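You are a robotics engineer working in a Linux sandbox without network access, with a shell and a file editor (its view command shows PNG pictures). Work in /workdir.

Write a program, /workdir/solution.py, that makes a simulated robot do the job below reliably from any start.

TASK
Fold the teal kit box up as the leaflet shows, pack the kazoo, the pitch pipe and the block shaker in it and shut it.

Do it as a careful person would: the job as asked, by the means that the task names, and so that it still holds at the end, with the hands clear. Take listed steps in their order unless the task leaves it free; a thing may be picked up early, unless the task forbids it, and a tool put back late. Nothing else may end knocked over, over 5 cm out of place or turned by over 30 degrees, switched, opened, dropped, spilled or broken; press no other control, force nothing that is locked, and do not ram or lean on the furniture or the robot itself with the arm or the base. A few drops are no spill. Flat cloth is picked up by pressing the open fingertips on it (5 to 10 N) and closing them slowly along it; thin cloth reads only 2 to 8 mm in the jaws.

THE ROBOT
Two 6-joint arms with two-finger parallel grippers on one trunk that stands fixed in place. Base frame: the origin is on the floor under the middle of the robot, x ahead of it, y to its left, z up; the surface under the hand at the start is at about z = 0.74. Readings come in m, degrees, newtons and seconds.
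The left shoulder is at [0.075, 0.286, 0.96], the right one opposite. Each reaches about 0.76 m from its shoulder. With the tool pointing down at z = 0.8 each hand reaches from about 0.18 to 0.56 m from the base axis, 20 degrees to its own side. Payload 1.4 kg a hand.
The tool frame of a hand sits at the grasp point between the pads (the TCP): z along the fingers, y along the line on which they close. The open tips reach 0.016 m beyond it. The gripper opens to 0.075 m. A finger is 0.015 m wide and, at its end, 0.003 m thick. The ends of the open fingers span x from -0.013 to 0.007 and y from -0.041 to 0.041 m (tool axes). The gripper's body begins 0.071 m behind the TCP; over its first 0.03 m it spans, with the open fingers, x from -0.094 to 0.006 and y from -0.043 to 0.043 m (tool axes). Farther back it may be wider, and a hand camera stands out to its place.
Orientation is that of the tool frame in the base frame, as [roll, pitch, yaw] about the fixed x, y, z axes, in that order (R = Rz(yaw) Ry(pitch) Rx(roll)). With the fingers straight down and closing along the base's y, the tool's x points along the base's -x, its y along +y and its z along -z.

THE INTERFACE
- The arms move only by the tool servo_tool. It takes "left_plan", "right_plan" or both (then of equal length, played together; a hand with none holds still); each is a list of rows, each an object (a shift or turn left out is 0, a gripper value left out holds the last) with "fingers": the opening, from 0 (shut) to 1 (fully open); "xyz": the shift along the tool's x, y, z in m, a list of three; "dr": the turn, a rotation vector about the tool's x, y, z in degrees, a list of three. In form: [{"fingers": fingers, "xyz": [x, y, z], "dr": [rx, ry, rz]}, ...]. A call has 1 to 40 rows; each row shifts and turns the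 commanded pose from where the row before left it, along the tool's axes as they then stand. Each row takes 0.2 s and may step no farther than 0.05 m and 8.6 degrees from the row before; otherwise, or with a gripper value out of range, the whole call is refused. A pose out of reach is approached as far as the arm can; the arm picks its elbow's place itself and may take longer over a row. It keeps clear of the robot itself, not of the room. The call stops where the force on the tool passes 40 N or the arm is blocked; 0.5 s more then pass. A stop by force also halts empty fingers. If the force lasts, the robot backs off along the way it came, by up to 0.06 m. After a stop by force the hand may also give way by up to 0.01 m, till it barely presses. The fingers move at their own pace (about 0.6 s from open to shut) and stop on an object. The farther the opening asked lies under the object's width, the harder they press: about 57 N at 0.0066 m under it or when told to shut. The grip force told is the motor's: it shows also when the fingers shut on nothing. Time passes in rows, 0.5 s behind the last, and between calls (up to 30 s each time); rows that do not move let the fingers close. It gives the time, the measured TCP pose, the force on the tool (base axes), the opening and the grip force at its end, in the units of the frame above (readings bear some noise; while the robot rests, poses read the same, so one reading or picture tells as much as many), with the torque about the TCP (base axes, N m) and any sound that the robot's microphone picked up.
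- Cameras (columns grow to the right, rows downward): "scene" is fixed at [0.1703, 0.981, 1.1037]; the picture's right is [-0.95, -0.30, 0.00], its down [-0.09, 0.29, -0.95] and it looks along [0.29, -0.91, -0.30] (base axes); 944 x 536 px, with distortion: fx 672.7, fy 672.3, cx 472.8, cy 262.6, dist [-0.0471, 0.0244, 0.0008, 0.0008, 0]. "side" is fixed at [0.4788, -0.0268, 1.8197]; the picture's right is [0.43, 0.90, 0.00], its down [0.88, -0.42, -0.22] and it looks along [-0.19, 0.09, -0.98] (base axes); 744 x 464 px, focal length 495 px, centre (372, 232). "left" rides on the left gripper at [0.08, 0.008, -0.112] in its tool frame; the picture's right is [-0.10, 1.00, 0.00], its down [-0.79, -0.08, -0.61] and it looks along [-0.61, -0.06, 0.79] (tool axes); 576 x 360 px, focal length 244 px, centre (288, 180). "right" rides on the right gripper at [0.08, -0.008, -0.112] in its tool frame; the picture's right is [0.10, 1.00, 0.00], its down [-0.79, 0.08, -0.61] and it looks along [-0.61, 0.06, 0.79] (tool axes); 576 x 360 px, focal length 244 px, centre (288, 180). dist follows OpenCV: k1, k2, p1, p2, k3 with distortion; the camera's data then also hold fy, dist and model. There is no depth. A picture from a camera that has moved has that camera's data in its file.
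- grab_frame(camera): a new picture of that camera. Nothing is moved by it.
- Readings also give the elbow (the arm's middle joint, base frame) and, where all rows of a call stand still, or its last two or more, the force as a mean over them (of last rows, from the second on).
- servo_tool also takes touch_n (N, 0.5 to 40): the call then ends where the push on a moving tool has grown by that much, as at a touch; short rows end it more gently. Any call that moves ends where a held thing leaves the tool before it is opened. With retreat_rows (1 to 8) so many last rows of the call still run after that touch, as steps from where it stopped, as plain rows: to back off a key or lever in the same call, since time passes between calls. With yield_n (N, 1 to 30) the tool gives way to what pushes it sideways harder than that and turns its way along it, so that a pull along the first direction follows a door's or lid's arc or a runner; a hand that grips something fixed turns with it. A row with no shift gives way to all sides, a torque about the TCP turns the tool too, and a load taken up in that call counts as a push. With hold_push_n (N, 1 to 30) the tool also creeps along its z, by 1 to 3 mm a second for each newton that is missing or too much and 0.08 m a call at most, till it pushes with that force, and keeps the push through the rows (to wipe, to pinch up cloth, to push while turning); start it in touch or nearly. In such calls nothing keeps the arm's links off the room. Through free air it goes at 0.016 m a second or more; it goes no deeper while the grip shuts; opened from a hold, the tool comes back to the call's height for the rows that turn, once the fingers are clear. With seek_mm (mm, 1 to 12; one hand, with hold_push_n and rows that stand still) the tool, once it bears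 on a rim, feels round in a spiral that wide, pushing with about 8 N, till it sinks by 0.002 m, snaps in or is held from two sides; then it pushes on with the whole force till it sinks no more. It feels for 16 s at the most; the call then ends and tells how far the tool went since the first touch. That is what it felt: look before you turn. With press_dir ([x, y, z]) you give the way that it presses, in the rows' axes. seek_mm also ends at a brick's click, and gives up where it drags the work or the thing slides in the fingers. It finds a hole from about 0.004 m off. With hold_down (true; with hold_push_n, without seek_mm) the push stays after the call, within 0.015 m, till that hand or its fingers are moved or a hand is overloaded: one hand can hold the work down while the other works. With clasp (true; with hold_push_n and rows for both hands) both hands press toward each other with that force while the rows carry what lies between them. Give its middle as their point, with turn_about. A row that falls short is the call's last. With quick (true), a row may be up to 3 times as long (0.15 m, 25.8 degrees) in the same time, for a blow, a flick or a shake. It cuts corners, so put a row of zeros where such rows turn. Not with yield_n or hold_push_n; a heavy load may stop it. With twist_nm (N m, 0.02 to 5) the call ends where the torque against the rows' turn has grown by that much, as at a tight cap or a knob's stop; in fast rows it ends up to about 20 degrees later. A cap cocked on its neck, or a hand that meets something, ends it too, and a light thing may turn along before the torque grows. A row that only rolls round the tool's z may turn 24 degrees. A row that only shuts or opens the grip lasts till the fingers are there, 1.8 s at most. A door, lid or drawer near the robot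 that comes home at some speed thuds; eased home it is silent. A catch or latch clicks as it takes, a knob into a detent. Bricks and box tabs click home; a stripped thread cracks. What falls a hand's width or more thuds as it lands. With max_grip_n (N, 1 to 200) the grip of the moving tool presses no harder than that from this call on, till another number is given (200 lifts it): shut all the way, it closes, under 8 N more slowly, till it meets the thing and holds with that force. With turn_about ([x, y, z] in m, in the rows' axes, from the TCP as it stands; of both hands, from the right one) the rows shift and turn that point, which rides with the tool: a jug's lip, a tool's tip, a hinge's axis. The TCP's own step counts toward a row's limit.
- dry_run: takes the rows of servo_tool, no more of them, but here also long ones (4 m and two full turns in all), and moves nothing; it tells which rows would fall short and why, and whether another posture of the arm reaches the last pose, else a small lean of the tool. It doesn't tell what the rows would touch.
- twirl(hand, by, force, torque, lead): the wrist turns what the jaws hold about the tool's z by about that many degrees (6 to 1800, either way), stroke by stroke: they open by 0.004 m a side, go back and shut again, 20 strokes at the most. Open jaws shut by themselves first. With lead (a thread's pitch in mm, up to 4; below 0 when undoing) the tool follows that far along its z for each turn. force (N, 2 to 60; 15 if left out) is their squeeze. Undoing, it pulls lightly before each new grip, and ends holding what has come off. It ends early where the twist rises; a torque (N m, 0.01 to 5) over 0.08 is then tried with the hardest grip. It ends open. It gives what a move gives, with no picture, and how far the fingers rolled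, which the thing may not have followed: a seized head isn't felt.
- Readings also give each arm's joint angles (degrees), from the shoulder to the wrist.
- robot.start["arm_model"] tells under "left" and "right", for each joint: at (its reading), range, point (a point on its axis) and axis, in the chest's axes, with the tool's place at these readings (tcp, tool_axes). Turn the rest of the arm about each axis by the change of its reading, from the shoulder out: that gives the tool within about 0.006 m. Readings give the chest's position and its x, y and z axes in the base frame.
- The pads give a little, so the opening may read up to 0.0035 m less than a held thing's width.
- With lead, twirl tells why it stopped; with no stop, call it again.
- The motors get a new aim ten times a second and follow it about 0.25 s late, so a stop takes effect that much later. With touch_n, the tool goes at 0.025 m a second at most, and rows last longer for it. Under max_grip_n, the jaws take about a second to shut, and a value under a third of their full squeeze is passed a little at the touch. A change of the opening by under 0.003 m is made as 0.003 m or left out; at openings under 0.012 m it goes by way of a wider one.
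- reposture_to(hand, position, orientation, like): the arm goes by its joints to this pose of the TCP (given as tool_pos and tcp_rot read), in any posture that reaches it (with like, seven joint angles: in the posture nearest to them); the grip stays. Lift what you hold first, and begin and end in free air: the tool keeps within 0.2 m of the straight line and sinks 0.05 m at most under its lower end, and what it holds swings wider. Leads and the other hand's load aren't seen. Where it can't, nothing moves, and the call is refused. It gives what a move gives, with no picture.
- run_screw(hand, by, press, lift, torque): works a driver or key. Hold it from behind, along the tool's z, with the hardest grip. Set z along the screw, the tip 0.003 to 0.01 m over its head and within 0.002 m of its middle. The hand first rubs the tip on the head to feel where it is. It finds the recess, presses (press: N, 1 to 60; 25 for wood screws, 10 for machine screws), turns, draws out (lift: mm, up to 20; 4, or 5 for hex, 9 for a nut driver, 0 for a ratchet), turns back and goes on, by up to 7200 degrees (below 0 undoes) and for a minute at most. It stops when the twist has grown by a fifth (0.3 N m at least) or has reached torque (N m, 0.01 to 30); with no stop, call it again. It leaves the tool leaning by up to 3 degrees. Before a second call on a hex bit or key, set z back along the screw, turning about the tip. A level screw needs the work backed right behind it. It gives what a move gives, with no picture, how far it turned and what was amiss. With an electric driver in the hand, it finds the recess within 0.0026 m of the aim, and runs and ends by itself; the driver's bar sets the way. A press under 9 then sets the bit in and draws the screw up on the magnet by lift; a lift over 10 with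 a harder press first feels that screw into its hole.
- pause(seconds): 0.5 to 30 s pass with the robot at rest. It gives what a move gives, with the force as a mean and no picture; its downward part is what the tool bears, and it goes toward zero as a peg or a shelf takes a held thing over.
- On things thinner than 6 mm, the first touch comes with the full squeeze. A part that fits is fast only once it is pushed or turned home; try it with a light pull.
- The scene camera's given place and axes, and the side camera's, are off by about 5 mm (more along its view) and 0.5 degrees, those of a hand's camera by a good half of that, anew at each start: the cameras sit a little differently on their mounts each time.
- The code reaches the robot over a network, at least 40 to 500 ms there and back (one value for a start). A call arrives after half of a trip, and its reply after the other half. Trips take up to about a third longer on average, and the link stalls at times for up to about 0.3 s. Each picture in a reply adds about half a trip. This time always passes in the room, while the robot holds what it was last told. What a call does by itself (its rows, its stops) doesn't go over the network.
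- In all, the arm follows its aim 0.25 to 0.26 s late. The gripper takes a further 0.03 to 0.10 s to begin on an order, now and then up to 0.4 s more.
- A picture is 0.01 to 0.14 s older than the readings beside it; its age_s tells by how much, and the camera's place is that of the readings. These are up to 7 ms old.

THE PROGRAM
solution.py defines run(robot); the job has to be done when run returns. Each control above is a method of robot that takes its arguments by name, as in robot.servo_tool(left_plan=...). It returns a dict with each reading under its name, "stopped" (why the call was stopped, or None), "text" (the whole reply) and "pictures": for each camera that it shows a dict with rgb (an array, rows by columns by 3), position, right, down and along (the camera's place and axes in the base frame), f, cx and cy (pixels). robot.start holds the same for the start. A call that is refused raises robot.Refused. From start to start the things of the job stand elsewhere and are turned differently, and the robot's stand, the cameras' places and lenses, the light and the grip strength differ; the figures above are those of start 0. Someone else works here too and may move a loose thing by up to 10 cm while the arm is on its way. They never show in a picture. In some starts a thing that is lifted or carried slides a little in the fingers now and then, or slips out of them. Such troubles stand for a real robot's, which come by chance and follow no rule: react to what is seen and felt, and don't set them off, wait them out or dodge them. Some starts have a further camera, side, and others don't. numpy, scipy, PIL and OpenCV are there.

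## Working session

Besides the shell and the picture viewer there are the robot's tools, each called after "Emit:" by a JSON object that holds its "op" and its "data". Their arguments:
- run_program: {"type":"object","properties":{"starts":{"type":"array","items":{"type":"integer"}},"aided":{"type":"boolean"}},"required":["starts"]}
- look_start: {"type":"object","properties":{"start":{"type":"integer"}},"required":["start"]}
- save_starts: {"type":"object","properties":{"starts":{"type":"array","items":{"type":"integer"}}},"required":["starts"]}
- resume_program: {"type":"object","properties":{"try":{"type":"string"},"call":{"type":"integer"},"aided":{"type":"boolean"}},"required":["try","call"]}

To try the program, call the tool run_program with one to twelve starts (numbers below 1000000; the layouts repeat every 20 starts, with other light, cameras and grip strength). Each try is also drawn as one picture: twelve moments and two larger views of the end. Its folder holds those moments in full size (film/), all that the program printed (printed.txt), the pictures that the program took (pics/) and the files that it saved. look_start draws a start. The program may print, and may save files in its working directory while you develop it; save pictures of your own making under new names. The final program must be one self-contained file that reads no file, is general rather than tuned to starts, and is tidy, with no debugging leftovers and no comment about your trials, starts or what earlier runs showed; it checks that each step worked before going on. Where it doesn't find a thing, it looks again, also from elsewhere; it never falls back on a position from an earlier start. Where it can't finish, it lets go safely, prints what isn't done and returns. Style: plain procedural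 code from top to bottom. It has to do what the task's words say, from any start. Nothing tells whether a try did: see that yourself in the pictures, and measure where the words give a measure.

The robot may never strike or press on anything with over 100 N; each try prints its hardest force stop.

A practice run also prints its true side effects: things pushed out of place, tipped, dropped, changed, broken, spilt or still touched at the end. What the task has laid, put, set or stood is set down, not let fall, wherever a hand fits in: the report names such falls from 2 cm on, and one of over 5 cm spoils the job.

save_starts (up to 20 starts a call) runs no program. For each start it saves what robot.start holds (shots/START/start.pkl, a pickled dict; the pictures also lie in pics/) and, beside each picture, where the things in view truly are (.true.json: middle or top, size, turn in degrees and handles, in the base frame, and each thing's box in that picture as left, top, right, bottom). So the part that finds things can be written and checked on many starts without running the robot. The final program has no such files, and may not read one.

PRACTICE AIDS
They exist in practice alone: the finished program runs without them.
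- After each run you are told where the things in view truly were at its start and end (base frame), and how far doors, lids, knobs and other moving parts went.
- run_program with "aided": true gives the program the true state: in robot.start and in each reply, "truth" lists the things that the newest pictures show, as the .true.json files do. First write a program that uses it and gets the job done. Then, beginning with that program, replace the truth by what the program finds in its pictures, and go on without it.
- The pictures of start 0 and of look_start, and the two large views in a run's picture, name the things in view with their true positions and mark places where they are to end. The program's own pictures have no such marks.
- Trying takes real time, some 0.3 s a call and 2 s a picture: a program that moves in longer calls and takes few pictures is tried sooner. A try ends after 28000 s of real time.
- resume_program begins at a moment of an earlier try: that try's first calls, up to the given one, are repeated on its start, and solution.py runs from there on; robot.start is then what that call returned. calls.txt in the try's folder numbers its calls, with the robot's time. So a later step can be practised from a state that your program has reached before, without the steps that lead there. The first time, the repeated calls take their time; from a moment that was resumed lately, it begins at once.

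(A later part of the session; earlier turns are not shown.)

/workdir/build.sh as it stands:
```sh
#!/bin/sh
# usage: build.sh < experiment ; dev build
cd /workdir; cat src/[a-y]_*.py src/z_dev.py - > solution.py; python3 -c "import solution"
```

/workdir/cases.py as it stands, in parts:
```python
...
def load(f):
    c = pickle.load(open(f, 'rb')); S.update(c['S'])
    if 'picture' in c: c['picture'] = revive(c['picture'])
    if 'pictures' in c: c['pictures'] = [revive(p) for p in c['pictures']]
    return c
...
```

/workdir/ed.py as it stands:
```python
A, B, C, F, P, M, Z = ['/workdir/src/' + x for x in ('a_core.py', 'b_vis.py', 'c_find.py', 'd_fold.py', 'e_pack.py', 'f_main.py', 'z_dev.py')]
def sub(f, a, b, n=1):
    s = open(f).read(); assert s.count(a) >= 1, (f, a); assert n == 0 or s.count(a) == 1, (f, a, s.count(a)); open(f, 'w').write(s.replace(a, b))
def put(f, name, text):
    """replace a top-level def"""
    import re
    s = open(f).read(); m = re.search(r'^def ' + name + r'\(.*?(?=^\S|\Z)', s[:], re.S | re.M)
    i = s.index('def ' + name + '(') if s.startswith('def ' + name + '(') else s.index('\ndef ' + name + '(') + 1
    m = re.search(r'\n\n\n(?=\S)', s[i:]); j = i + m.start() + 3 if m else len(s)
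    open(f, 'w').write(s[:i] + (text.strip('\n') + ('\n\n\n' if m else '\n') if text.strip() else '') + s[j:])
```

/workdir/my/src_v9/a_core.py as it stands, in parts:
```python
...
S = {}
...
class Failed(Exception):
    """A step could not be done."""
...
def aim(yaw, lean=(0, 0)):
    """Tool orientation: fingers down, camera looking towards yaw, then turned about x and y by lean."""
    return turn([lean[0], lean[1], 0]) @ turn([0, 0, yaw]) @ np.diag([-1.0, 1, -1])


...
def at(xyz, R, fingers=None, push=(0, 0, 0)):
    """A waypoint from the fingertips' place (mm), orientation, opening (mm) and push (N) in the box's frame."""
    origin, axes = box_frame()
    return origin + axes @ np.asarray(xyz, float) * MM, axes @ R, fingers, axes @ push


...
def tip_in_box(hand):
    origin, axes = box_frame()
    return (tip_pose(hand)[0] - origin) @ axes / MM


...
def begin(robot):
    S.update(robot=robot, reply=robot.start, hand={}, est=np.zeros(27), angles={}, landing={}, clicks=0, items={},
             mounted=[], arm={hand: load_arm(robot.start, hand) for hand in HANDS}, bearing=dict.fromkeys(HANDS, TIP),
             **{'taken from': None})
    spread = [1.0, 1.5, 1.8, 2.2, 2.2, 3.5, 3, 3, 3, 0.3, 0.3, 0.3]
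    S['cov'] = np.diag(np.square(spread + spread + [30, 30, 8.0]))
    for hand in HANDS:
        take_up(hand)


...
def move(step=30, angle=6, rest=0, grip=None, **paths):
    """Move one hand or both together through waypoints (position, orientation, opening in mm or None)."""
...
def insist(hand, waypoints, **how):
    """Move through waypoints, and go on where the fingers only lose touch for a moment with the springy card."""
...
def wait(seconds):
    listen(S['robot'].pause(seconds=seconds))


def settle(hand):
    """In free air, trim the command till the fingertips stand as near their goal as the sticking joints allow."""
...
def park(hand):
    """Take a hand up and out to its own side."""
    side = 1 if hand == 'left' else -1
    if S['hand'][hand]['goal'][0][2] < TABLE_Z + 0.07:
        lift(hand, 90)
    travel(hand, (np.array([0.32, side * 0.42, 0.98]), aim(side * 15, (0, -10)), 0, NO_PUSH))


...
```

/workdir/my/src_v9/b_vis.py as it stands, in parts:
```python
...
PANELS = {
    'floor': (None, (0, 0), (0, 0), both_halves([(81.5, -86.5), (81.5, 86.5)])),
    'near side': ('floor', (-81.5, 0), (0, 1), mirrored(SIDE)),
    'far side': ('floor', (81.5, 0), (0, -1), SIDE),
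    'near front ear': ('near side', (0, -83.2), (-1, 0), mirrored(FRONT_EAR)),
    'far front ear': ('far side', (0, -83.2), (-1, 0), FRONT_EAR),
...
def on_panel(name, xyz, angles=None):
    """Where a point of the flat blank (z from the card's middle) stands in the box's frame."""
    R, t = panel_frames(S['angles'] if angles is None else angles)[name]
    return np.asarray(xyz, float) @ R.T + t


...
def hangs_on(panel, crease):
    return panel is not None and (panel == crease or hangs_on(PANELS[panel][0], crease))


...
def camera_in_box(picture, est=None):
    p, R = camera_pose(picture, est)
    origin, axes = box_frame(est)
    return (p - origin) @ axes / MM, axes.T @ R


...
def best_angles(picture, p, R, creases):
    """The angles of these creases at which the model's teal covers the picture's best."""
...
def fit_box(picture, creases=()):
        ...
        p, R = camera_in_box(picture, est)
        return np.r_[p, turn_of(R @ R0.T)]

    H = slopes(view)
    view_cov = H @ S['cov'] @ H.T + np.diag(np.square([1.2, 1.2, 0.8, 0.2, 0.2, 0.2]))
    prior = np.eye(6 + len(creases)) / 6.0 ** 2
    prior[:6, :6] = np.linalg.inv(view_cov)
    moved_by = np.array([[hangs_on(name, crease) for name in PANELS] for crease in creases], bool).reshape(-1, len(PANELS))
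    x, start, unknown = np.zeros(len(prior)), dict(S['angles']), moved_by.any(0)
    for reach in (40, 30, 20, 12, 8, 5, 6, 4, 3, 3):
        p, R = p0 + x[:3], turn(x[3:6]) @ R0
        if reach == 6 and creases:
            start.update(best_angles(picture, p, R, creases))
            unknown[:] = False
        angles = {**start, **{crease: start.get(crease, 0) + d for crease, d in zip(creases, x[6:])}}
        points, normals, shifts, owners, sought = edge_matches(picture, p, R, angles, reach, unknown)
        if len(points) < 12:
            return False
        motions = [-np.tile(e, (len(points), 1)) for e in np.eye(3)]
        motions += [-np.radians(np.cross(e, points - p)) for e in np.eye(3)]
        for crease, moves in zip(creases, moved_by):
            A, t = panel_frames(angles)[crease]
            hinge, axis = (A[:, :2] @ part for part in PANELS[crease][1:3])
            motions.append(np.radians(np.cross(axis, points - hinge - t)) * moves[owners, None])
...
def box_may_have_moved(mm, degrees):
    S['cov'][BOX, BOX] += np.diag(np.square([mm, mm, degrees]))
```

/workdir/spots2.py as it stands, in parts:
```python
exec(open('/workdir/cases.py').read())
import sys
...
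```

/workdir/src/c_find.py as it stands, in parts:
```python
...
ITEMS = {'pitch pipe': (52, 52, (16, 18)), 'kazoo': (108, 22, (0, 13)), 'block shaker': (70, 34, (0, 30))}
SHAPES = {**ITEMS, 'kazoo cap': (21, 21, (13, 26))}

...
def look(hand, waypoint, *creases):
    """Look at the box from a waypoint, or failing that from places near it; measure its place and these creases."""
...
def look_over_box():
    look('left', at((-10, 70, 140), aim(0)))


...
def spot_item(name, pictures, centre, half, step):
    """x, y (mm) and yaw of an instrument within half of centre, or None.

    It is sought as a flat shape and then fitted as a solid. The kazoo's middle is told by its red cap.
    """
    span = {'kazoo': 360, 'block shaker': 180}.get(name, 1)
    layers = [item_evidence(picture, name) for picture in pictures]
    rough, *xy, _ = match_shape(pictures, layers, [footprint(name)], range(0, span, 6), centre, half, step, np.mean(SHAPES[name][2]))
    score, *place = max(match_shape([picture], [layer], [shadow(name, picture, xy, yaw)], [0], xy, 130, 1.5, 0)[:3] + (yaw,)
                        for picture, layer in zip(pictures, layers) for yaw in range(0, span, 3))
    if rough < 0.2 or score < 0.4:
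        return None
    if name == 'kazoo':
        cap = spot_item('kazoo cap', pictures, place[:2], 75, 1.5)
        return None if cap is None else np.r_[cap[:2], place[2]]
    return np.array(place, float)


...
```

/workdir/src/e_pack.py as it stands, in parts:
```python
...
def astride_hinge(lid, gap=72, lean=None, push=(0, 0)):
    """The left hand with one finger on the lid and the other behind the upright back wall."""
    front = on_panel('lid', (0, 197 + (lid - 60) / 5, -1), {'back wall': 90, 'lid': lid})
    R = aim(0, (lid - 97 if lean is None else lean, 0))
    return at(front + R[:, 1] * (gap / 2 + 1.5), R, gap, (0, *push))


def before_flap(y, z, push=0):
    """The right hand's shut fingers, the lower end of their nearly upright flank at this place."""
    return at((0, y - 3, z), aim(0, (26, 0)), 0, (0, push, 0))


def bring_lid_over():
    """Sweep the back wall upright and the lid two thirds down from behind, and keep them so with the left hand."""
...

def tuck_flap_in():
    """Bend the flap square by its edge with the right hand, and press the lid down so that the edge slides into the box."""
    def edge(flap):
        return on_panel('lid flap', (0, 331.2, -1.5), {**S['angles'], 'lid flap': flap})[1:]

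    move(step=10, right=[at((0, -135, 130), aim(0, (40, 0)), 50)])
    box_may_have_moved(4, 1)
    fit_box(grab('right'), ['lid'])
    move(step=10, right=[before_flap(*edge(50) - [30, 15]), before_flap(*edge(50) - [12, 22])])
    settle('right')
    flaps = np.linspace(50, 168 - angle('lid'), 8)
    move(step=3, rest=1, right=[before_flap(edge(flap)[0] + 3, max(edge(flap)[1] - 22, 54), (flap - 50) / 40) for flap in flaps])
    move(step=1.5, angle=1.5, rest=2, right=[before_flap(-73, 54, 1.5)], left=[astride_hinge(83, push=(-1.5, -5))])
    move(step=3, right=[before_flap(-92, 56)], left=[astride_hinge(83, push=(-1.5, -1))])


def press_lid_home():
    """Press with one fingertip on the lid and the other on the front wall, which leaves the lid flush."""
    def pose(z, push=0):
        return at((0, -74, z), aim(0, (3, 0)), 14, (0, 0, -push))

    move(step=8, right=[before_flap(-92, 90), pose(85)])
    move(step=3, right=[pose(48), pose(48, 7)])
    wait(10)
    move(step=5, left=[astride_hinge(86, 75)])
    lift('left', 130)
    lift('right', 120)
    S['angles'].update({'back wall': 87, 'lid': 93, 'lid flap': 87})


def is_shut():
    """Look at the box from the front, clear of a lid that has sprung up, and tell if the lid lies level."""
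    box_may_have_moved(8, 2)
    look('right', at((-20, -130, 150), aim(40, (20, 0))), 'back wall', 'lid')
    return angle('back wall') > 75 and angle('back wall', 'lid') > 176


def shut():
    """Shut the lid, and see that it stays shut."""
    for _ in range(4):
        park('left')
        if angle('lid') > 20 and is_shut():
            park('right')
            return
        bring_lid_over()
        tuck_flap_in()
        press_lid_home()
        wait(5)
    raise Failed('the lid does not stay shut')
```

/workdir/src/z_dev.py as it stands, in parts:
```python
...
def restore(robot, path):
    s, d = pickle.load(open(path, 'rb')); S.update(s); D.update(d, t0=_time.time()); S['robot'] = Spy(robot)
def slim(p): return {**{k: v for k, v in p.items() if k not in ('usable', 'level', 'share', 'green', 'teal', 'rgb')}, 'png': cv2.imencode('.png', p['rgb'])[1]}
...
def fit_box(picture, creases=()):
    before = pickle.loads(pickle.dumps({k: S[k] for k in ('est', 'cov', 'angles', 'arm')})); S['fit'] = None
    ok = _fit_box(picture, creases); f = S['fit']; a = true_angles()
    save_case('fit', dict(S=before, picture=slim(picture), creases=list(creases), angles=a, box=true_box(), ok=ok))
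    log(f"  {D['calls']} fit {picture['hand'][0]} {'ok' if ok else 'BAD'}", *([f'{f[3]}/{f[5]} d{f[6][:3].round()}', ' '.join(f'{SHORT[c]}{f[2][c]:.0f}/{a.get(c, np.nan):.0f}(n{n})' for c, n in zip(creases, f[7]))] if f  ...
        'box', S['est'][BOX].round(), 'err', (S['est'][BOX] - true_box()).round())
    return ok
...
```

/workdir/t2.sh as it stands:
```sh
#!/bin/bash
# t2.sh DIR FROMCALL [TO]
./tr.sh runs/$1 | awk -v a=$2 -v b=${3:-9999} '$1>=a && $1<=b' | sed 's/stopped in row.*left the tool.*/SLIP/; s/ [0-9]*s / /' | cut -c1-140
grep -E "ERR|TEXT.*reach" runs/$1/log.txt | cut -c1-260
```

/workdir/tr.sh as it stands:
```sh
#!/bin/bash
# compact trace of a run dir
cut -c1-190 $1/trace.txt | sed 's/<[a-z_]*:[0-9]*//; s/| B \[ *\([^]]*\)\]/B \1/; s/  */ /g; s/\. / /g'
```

```bash
cd /workdir; sed -E 's/  +/ /g' runs/090_*/log.txt | cut -c1-130 | sed -n '10,40p'; a=$(grep "resume 11" runs/090_*/log.txt | awk '{print $4}'); ./t2.sh 090_start12 $((a+5)) $((a+36)) | grep -v " dry "
```

```text
 689 spot kazoo n1 [316.9 57.5 273. ] true [323. 51. 92. 16. 0.]
 694 spot block n1 [ 378. -291.5 6. ] true [ 372. -295. 6. 15. 0.]
 705 fit r ok 69/104 d[2. 3. 0.] box [355. 57. 2.] err [-7. 13. 2.]
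 713 fit r ok 92/115 d[-1. -2. -0.] box [357. 58. 1.] err [-5. 14. 1.]
 713 spot pitch n1 [380.8 24.7 0. ] true [384. 12. 91. 12. 0.]
 713 spot kazoo n1 [316.8 56.7 273. ] true [323. 51. 92. 16. 0.]
 713 spot block n1 [380.8 93.7 90. ] true [385. 80. 90. 18. 0.]
[713 1861s real 190] == 11 pack | nS89 nFE90 FW89 WT80 IW99 nBE87 BW38 fS89 fFE90 fBE89 fW91 nW93 LF48 | box [362. 44. 0.]
 resume 11 at 714
 728 fit r BAD 61/168 d[1. 1. 0.] L64/61(n41) box [357. 58. 1.] err [-5. 15. 1.]
 746 fit r BAD 76/232 d[ 0. -31. 0.] BW45/79(n13) L1/60(n13) box [357. 58. 1.] err [ -5. -24. 1.]
 749 fit r BAD 64/211 d[ -1. -29. 0.] BW54/54(n0) L50/60(n0) box [357. 58. 1.] err [ -5. -24. 1.]
 752 fit r BAD 87/241 d[ 0. -31. 0.] BW80/54(n19) L15/60(n19) box [357. 58. 1.] err [ -5. -24. 1.]
 752 fit r BAD 11/167 d[ 5. -11. -0.] BW118/54(n0) L118/60(n0) box [630. 530. 42.] err [268. 448. 42.]
 755 fit r BAD 80/174 d[ -0. -28. -0.] BW66/54(n12) L112/60(n12) box [357. 58. 1.] err [ -5. -24. 1.]
!! Trying to shut the lid: the box does not look as it should.
[755 1987s real 465] FAILED | nS90 nFE90 FW90 WT80 IW99 nBE87 BW54 fS90 fFE90 fBE89 L60 fW91 nW92 LF-35 | box [362. 82. 0.] | l [-
 768 fit r BAD 71/212 d[ -0. -31. 0.] BW78/54(n0) L-4/60(n0) box [357. 58. 1.] err [ -5. -24. 1.]
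 771 fit r BAD 75/212 d[ -1. -30. 0.] BW57/54(n2) L50/60(n2) box [357. 58. 1.] err [ -5. -24. 1.]
 774 fit r BAD 88/234 d[ -0. -31. 0.] BW91/54(n18) L2/60(n18) box [357. 58. 1.] err [ -5. -24. 1.]
 774 fit r BAD box [630. 530. 42.] err [268. 448. 42.]
 777 fit r ok 108/180 d[ -0. -29. 0.] BW102/54(n39) L81/60(n39) box [356. 88. 2.] err [-6. 6. 2.]
[778 2042s real 542] == 12 shut | nS90 nFE90 FW90 WT80 IW99 nBE87 BW54 fS90 fFE90 fBE89 L60 fW91 nW92 LF-35 | box [362. 82. 0.]
 resume 12 at 779
!! The box is folded, packed and shut.
719 travel:227 | B 362 44 0 | l[ -1.2 320.6 188.1] g0.0/11 F[-4 -1 -1.] 
720 bring_lid_over:1492 | B 362 44 0 | l[ 0.5 226.1 93.8] g0.0/11 F[ 3 1 -0.] 
721 bring_lid_over:1493 | nBE90 BW91 fBE90 L26 B 362 44 0 | l[-0.9 59.2 87.5] g0.0/11 F[-4 4 1.] 
722 bring_lid_over:1493 | L53 B 362 44 0 | l[-0.8 41.8 74.2] g0.0/11 F[-5 5 2.] 
723 bring_lid_over:1495 | L56 B 362 44 0 | l[ 1.4 61.5 66.9] g75.0/1 F[ 1 -1 2.] 
724 bring_lid_over:1496 | L54 B 362 44 0 | l[ 1.5 58.6 59.7] g75.0/0 F[ 2 -1 2.] 
725 bring_lid_over:1497 | B 362 44 0 | r[ -2 -135.8 88.8] g0.0/43 F[-1 1 -2.] 
726 insist:256 | L61 B 362 43 0 | l[ 0.3 54.6 58.1] g71.8/0 F[ 3 1 -2.] 
727 tuck_flap_in:1507 | B 362 43 0 | r[ 0.1 -135.6 130.4] g49.8/0 F[-3 -0 -1.] 
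729 tuck_flap_in:1510 | B 362 43 0 | r[ -2.2 -111.3 78.8] g0.0/29 F[-4 -1 0.] 
730 settle:299 | B 362 43 0 | r[ -0.2 -110.3 78.5] g0.0/30 F[-2 -1 0.] 
731 tuck_flap_in:1513 | L60 LF85 B 362 43 0 | r[ -0.7 -76.5 55.8] g0.0/29 F[-3 -4 0.] 
732 tuck_flap_in:1514 | L68 LF86 B 362 43 0 | l[-0.1 55.5 57.9] g71.8/0 F[-2 7 12.] | r[ -0.9 -83.1 46.6] g0.0/29 F[ 0 -3 0.] 
733 tuck_flap_in:1515 | L70 LF58 B 362 40 0 | l[-0.4 52 57.6] g71.8/0 F[-1 4 6.] | r[ -0.4 -100.9 51.7] g0.0/29 F[ 2 1 -2.] 
734 press_lid_home:1523 | nBE89 BW86 fBE89 L83 LF-65 B 362 54 -1 | r[ -3.1 -89.7 85.8] g13.8/0 F[-5 -6 -0.] 
735 press_lid_home:1524 | BW88 L95 nW92 LF-84 B 362 54 -1 | r[ -4 -94.6 37.6] g13.8/0 F[ 1 -2 5.] 
736 press_lid_home:1525 | B 362 55 -1 
737 press_lid_home:1526 | LF-78 B 362 59 0 | l[-2.2 59.3 42.9] g75.0/0 F[-3 2 1.] 
738 insist:256 | B 362 59 0 | l[-2.2 59.3 42.9] g75.0/0 F[-2 3 1.] 
739 insist:256 | BW79 L62 LF-36 B 362 82 0 | l[ 1.6 59.6 128.1] g75.0/0 F[ 2 1 -1.] 
740 insist:256 | nS90 B 362 82 0 | r[ -4.5 -80 35.1] g14.1/0 F[ 1 0 -2.] 
741 insist:256 | B 362 82 0 | r[ 1.9 -74.2 119.3] g14.1/0 F[-1 -1 -2.] 
742 shut:1549 | B 362 82 0 
743 travel:227 | fBE89 L60 B 362 82 0 | l[-29.1 362.1 242.4] g0.0/36 F[ 2 1 -0.] 
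745 travel:227 | nBE87 B 362 82 0 | r[ -19.5 -129.2 152.7] g74.9/0 F[4 3 1.] 
748 travel:227 | BW54 B 362 82 0 | r[ -30 -154.9 199.6] g74.9/0 F[-0 1 -1.] 
```

```bash
cd /workdir
python3 - <<'E'
exec(open('/workdir/ed.py').read())
sub(C,"'kazoo cap': (21, 21, (13, 26))","'kazoo cap': (21, 21, (16, 24))")
sub(C,"if rough < 0.2 or score < 0.4:","if rough < 0.2 or max(rough, score) < 0.42:")
put(P,'before_flap','''def before_flap(y, z, push=0):
    """The right hand's shut fingers, with the corner that faces the box at this place."""
    return at((0, y - 2.5, z - 1.5), aim(0, (30, 0)), 0, (0, push, 0))
''')
put(P,'tuck_flap_in','''def tuck_flap_in():
    """Lead the flap into the box with a fingertip, which clings to its face.

    The fingertip comes down along the lid's arc, bends the flap square and lowers it; while the flap's
    edge still lands on the front wall, it bends the flap a little more.
    """
    def on_flap(lid):
        return before_flap(*on_panel('lid flap', (0, 315, -1.5), {**S['angles'], 'lid': lid})[1:])

    move(step=12, right=[before_flap(-135, 150), on_flap(48)])
    settle('right')
    move(step=5, right=[on_flap(lid) for lid in (54, 60, 65, 70)])
    for y in (-71, -67, -63, -59, -55):
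        move(step=2.5, rest=1, right=[before_flap(y, 76, 2)], left=[astride_hinge(70, push=(-1.5, 0))])
        move(step=3, rest=1, right=[before_flap(y - 2, 54, 2)])
        if tip_in_box('right')[2] < 57:
            insist('left', [astride_hinge(84, push=(-1, -1))], step=2, angle=2)
            break
    move(step=5, right=[before_flap(-90, 57), before_flap(-135, 60), before_flap(-135, 110)])
''')
sub(P,"right=[before_flap(-92, 90), pose(85)])","right=[pose(110)])")
sub(P,"""    S['angles'].update({'back wall': 87, 'lid': 93, 'lid flap': 87})
""","""    S['loose'] = 'back wall'
""")
put(P,'is_shut','''def is_shut():
    """Look at the box from the front, clear of a lid that has sprung up, and tell if the lid lies level."""
    sprung = {**S['angles'], 'back wall': 45, 'lid': 55}
    S['angles'].update({'back wall': 88, 'lid': 92, 'lid flap': 88})
    box_may_have_moved(8, 2)
    picture = look('right', at((-20, -130, 130), aim(30, (20, 0))))
    if best_angles(picture, *camera_in_box(picture), ['lid'])['lid'] > 88:
        return True
    S['angles'] = sprung
    return False
''')
put(P,'shut','''def shut():
    """Shut the lid, and see that it stays shut."""
    for _ in range(4):
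        if S['loose'] and is_shut():
            park('right')
            return
        if not S['loose']:
            box_may_have_moved(6, 1)
            look_over_box()
            park('left')
            look('right', at((0, -110, 110), aim(0, (25, 0))))
        bring_lid_over()
        tuck_flap_in()
        press_lid_home()
        park('left')
        wait(5)
    raise Failed('the lid does not stay shut')
''')
sub(A,"mounted=[],","loose=None, mounted=[],")
sub(B,"    x, start, unknown = np.zeros(len(prior)), dict(S['angles']), moved_by.any(0)\n","    loose = np.array([hangs_on(name, S['loose']) for name in PANELS])\n    x, start, unknown = np.zeros(len(prior)), dict(S['angles']), moved_by.any(0)\n")
sub(B,"angles, reach, unknown)","angles, reach, unknown | loose)")
sub(Z,"s, d = pickle.load(open(path, 'rb')); S.update(s)","s, d = pickle.load(open(path, 'rb')); S.update({'loose': None, **s})")
sub(Z,"for k in ('est', 'cov', 'angles', 'arm')})); S['fit']","for k in ('est', 'cov', 'angles', 'arm', 'loose')})); S['fit']")
sub('/workdir/cases.py',"S.update(c['S'])","S.update({'loose': None, **c['S']})")
E
echo 'def exp(robot): go(robot, 12, 12, same_start(90, 11))' | ./build.sh; tail -3 runs/090_start12/calls.txt | cut -c1-100; head -2 runs/090_start12/calls.txt | cut -c1-100
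```

```text
777 2033.3 s grab_frame
778 2041.5 s servo_tool
779 2041.7 s grab_frame
1 0.1 s grab_frame
2 0.5 s grab_frame
```

Emit:
{"op": "resume_program", "data": {"try": "090_start12", "call": 714, "aided": true}}

```text
start 12: the program ran to its end; ended at 1986 s after 40 calls; force stops 0; side effects: none; picture: runs/091_start12/film.png
truly, at the start (base frame, m): teal kit box middle [0.36, 0.215, 0.741], turned 21.0 degrees; kazoo middle [0.305, -0.216, 0.753], turned 131.0 degrees; teal kit box inside top [0.36, 0.216, 0.743], turned 21.0 degrees; pitch pipe middle [0.376, -0.081, 0.749], turned 48.0 degrees; block shaker middle [0.485, -0.054, 0.755], turned -6.0 degrees; teal kit box left side middle [0.263, 0.177, 0.741], turned to 0.0 degrees (shut 90.0, open 0.0); teal kit box left front ear middle [0.304, 0.073, 0.741], turned to -0.0 degrees (shut 90.0, open 0.0); teal kit box front wall middle [0.4, 0.113, 0.741], turned to -0.0 degrees (shut 90.0, open 0.0); teal kit box wall top middle [0.41, 0.089, 0.741], turned to -0.0 degrees (shut 90.0, open 0.0); teal kit box inner wall middle [0.419, 0.065, 0.741], turned to 0.0 degrees (shut 90.0, open 0.0); teal kit box left back ear middle [0.224, 0.278, 0.741], turned to 0.0 degrees (shut 90.0, open 0.0); teal kit box back wall middle [0.321, 0.316, 0.741], turned to -0.0 degrees (shut 90.0, open 0.0); yellow patch lead middle [0.395, -0.407, 0.743]; blue patch lead middle [0.315, -0.407, 0.743]; teal kit box right side middle [0.458, 0.252, 0.741], turned to 0.0 degrees (shut 90.0, open 0.0); teal kit box right front ear middle [0.498, 0.148, 0.741], turned to -0.0 degrees (shut 90.0, open 0.0)
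truly, at the end (base frame, m): teal kit box middle [0.361, 0.041, 0.741], turned 0.0 degrees; kazoo middle [0.322, 0.048, 0.756], turned -88.0 degrees; teal kit box inside top [0.361, 0.043, 0.743], turned 0.0 degrees; pitch pipe middle [0.384, 0.009, 0.752], turned 91.0 degrees; block shaker middle [0.384, 0.078, 0.758], turned 90.0 degrees; blue patch lead middle [0.315, -0.407, 0.743]; blue patch plug middle [0.295, -0.512, 0.747], turned 111.0 degrees; blue patch plug middle [0.335, -0.512, 0.747], turned 12.0 degrees; yellow patch lead middle [0.395, -0.407, 0.743]; yellow patch plug middle [0.375, -0.512, 0.747], turned 171.0 degrees; yellow patch plug middle [0.415, -0.512, 0.747], turned 14.0 degrees; red patch plug middle [0.455, -0.512, 0.747], turned 128.0 degrees; red patch lead middle [0.475, -0.407, 0.743]; red patch plug middle [0.495, -0.512, 0.747], turned 130.0 degrees; yellow patch plug middle [0.535, -0.512, 0.747], turned 171.0 degrees; yellow patch lead middle [0.555, -0.407, 0.743]
truly, parts that move: teal kit box left side turns from 90 (shut) to 0 (open) degrees: 0 at the start, 0 to 89.1 on the way, 89.1 at the end; teal kit box left front ear turns from 90 (shut) to 0 (open) degrees: -0 at the start, -0 to 89.9 on the way, 89.6 at the end; teal kit box front wall turns from 90 (shut) to 0 (open) degrees: -0 at the start, -0 to 89.8 on the way, 89.4 at the end; teal kit box wall top turns from 90 (shut) to 0 (open) degrees: -0 at the start, -0 to 80 on the way, 79.9 at the end; teal kit box inner wall turns from 90 (shut) to 0 (open) degrees: 0 at the start, 0 to 99 on the way, 99 at the end; teal kit box left back ear turns from 90 (shut) to 0 (open) degrees: 0 at the start, 0 to 90.1 on the way, 89.4 at the end; teal kit box back wall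 turns from 90 (shut) to 0 (open) degrees: -0 at the start, -0 to 90.6 on the way, 87.1 at the end; teal kit box right side turns from 90 (shut) to 0 (open) degrees: 0 at the start, 0 to 89.3 on the way, 89.2 at the end
```

```bash
cd /workdir; sed -E 's/  +/ /g' runs/091_*/log.txt | cut -c1-130 | head -16; ./t2.sh 091_start12 728 765 | grep -v " dry "
```

```text
 TEXT left hand out of reach, approached as far as the arm can: row 20 (row 20: the arm would meet the other arm; short by 0.016 m
 718 fit l ok 204/300 d[ 3. 11. 2.] box [356. 48. 2.] err [-6. 4. 2.]
 721 fit r ok 126/217 d[-2. -4. 0.] box [357. 51. 2.] err [-5. 7. 2.]
 752 fit r ok 117/165 d[ 3. -1. 1.] box [360. 50. 1.] err [-1. 9. 1.]
[753 1986s real 253] == 12 shut | nS89 nFE90 FW89 WT80 IW99 nBE89 BW87 fS89 fFE90 fBE89 L92 fW91 nW92 LF87 | box [361. 41. 0.]
 resume 12 at 754
!! The box is folded, packed and shut.
728 bring_lid_over:1494 | L60 B 362 44 0 | l[-2.3 37.4 74.1] g0.0/14 F[-2 3 2.] 
729 bring_lid_over:1496 | L62 B 362 44 0 | l[-0.6 58.8 64.9] g75.0/0 F[ 1 -1 3.] 
730 bring_lid_over:1497 | L59 B 362 44 0 | l[-0.8 58.7 59.1] g75.0/0 F[-0 1 2.] 
731 bring_lid_over:1498 | B 362 44 0 | r[ -1.2 -135.7 88.8] g0.0/42 F[-1 1 -2.] 
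732 insist:256 | L64 B 362 39 0 | l[-1.9 51.9 56.8] g72.0/0 F[-1 1 -2.] 
733 tuck_flap_in:1512 | B 362 39 0 | r[ -1.9 -58.3 153.4] g0.0/42 F[-2 -2 -1.] 
734 settle:299 | B 362 39 0 | r[ -0.1 -56.4 154.3] g0.0/41 F[-2 -1 -1.] 
735 tuck_flap_in:1514 | L66 LF52 B 362 39 0 | r[ 0.6 -86.9 98.9] g0.0/41 F[0 1 1.] 
736 tuck_flap_in:1516 | nBE89 BW85 fBE89 L76 LF88 B 361 41 1 | l[-2.4 54.4 53.8] g72.2/1 F[-4 3 -1.] | r[ -2 -74.3 76.6] g0.0/42 F[-2 -3 1.]
737 tuck_flap_in:1517 | BW86 L82 LF94 B 362 42 0 | r[ -2 -74.2 55.1] g0.0/42 F[-0 -2 2.] 
738 insist:256 | L86 LF90 B 362 43 0 | l[-2 53 47.] g71.8/0 F[-2 4 3.] 
739 tuck_flap_in:1521 | B 362 42 0 | r[ -0.2 -137.2 110.7] g0.0/42 F[-0 1 -3.] 
740 press_lid_home:1529 | B 362 41 0 | r[ 1.1 -74.3 110.7] g14.1/0 F[-5 -5 -0.] 
741 press_lid_home:1530 | BW87 L92 LF87 B 361 41 0 | r[ 1.2 -74.9 46.2] g14.1/0 F[1 1 9.] 
742 press_lid_home:1531 | B 361 41 0 
743 press_lid_home:1532 | B 361 41 0 | l[-4.1 52.2 41.7] g75.0/0 F[-1 1 0.] 
744 insist:256 | B 361 41 0 | l[-4 52.2 41.7] g75.0/0 F[-2 2 -0.] 
745 insist:256 | B 361 41 0 | l[ -1.4 52.3 127.8] g75.0/0 F[-2 1 -2.] 
746 insist:256 | B 361 41 0 | r[ 0.8 -74.3 47.2] g14.1/0 F[-0 -1 4.] 
747 insist:256 | B 361 41 0 | r[ 1.4 -74.5 119.1] g14.1/0 F[-2 -1 -1.] 
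748 travel:227 | B 361 41 0 | l[-20.9 367.6 238.9] g0.0/43 F[ 2 -1 -0.] 
749 shut:1565 | B 361 41 0 
751 travel:227 | B 361 41 0 | r[ -18.5 -128.6 132.6] g74.7/0 F[ 4 2 -0.] 
753 travel:227 | B 361 41 0 | r[ -43.2 -468.4 239.5] g0.0/40 F[ 0 1 -2.] 
   TEXT left hand out of reach, approached as far as the arm can: row 20 (row 20: the arm would meet the other arm; short by 0.016 m and 1.0 degrees)
```

```bash
cd /workdir && python3 - <<'E'
exec(open('/workdir/ed.py').read())
sub(P,"""        if not S['loose']:
""","""        if not S['loose']:
            park('right')
""")
E
rm -rf my/src_v9; cp -r src my/src_v9; echo 'def exp(robot): go(robot)' | ./build.sh
```

```text
(no output)
```

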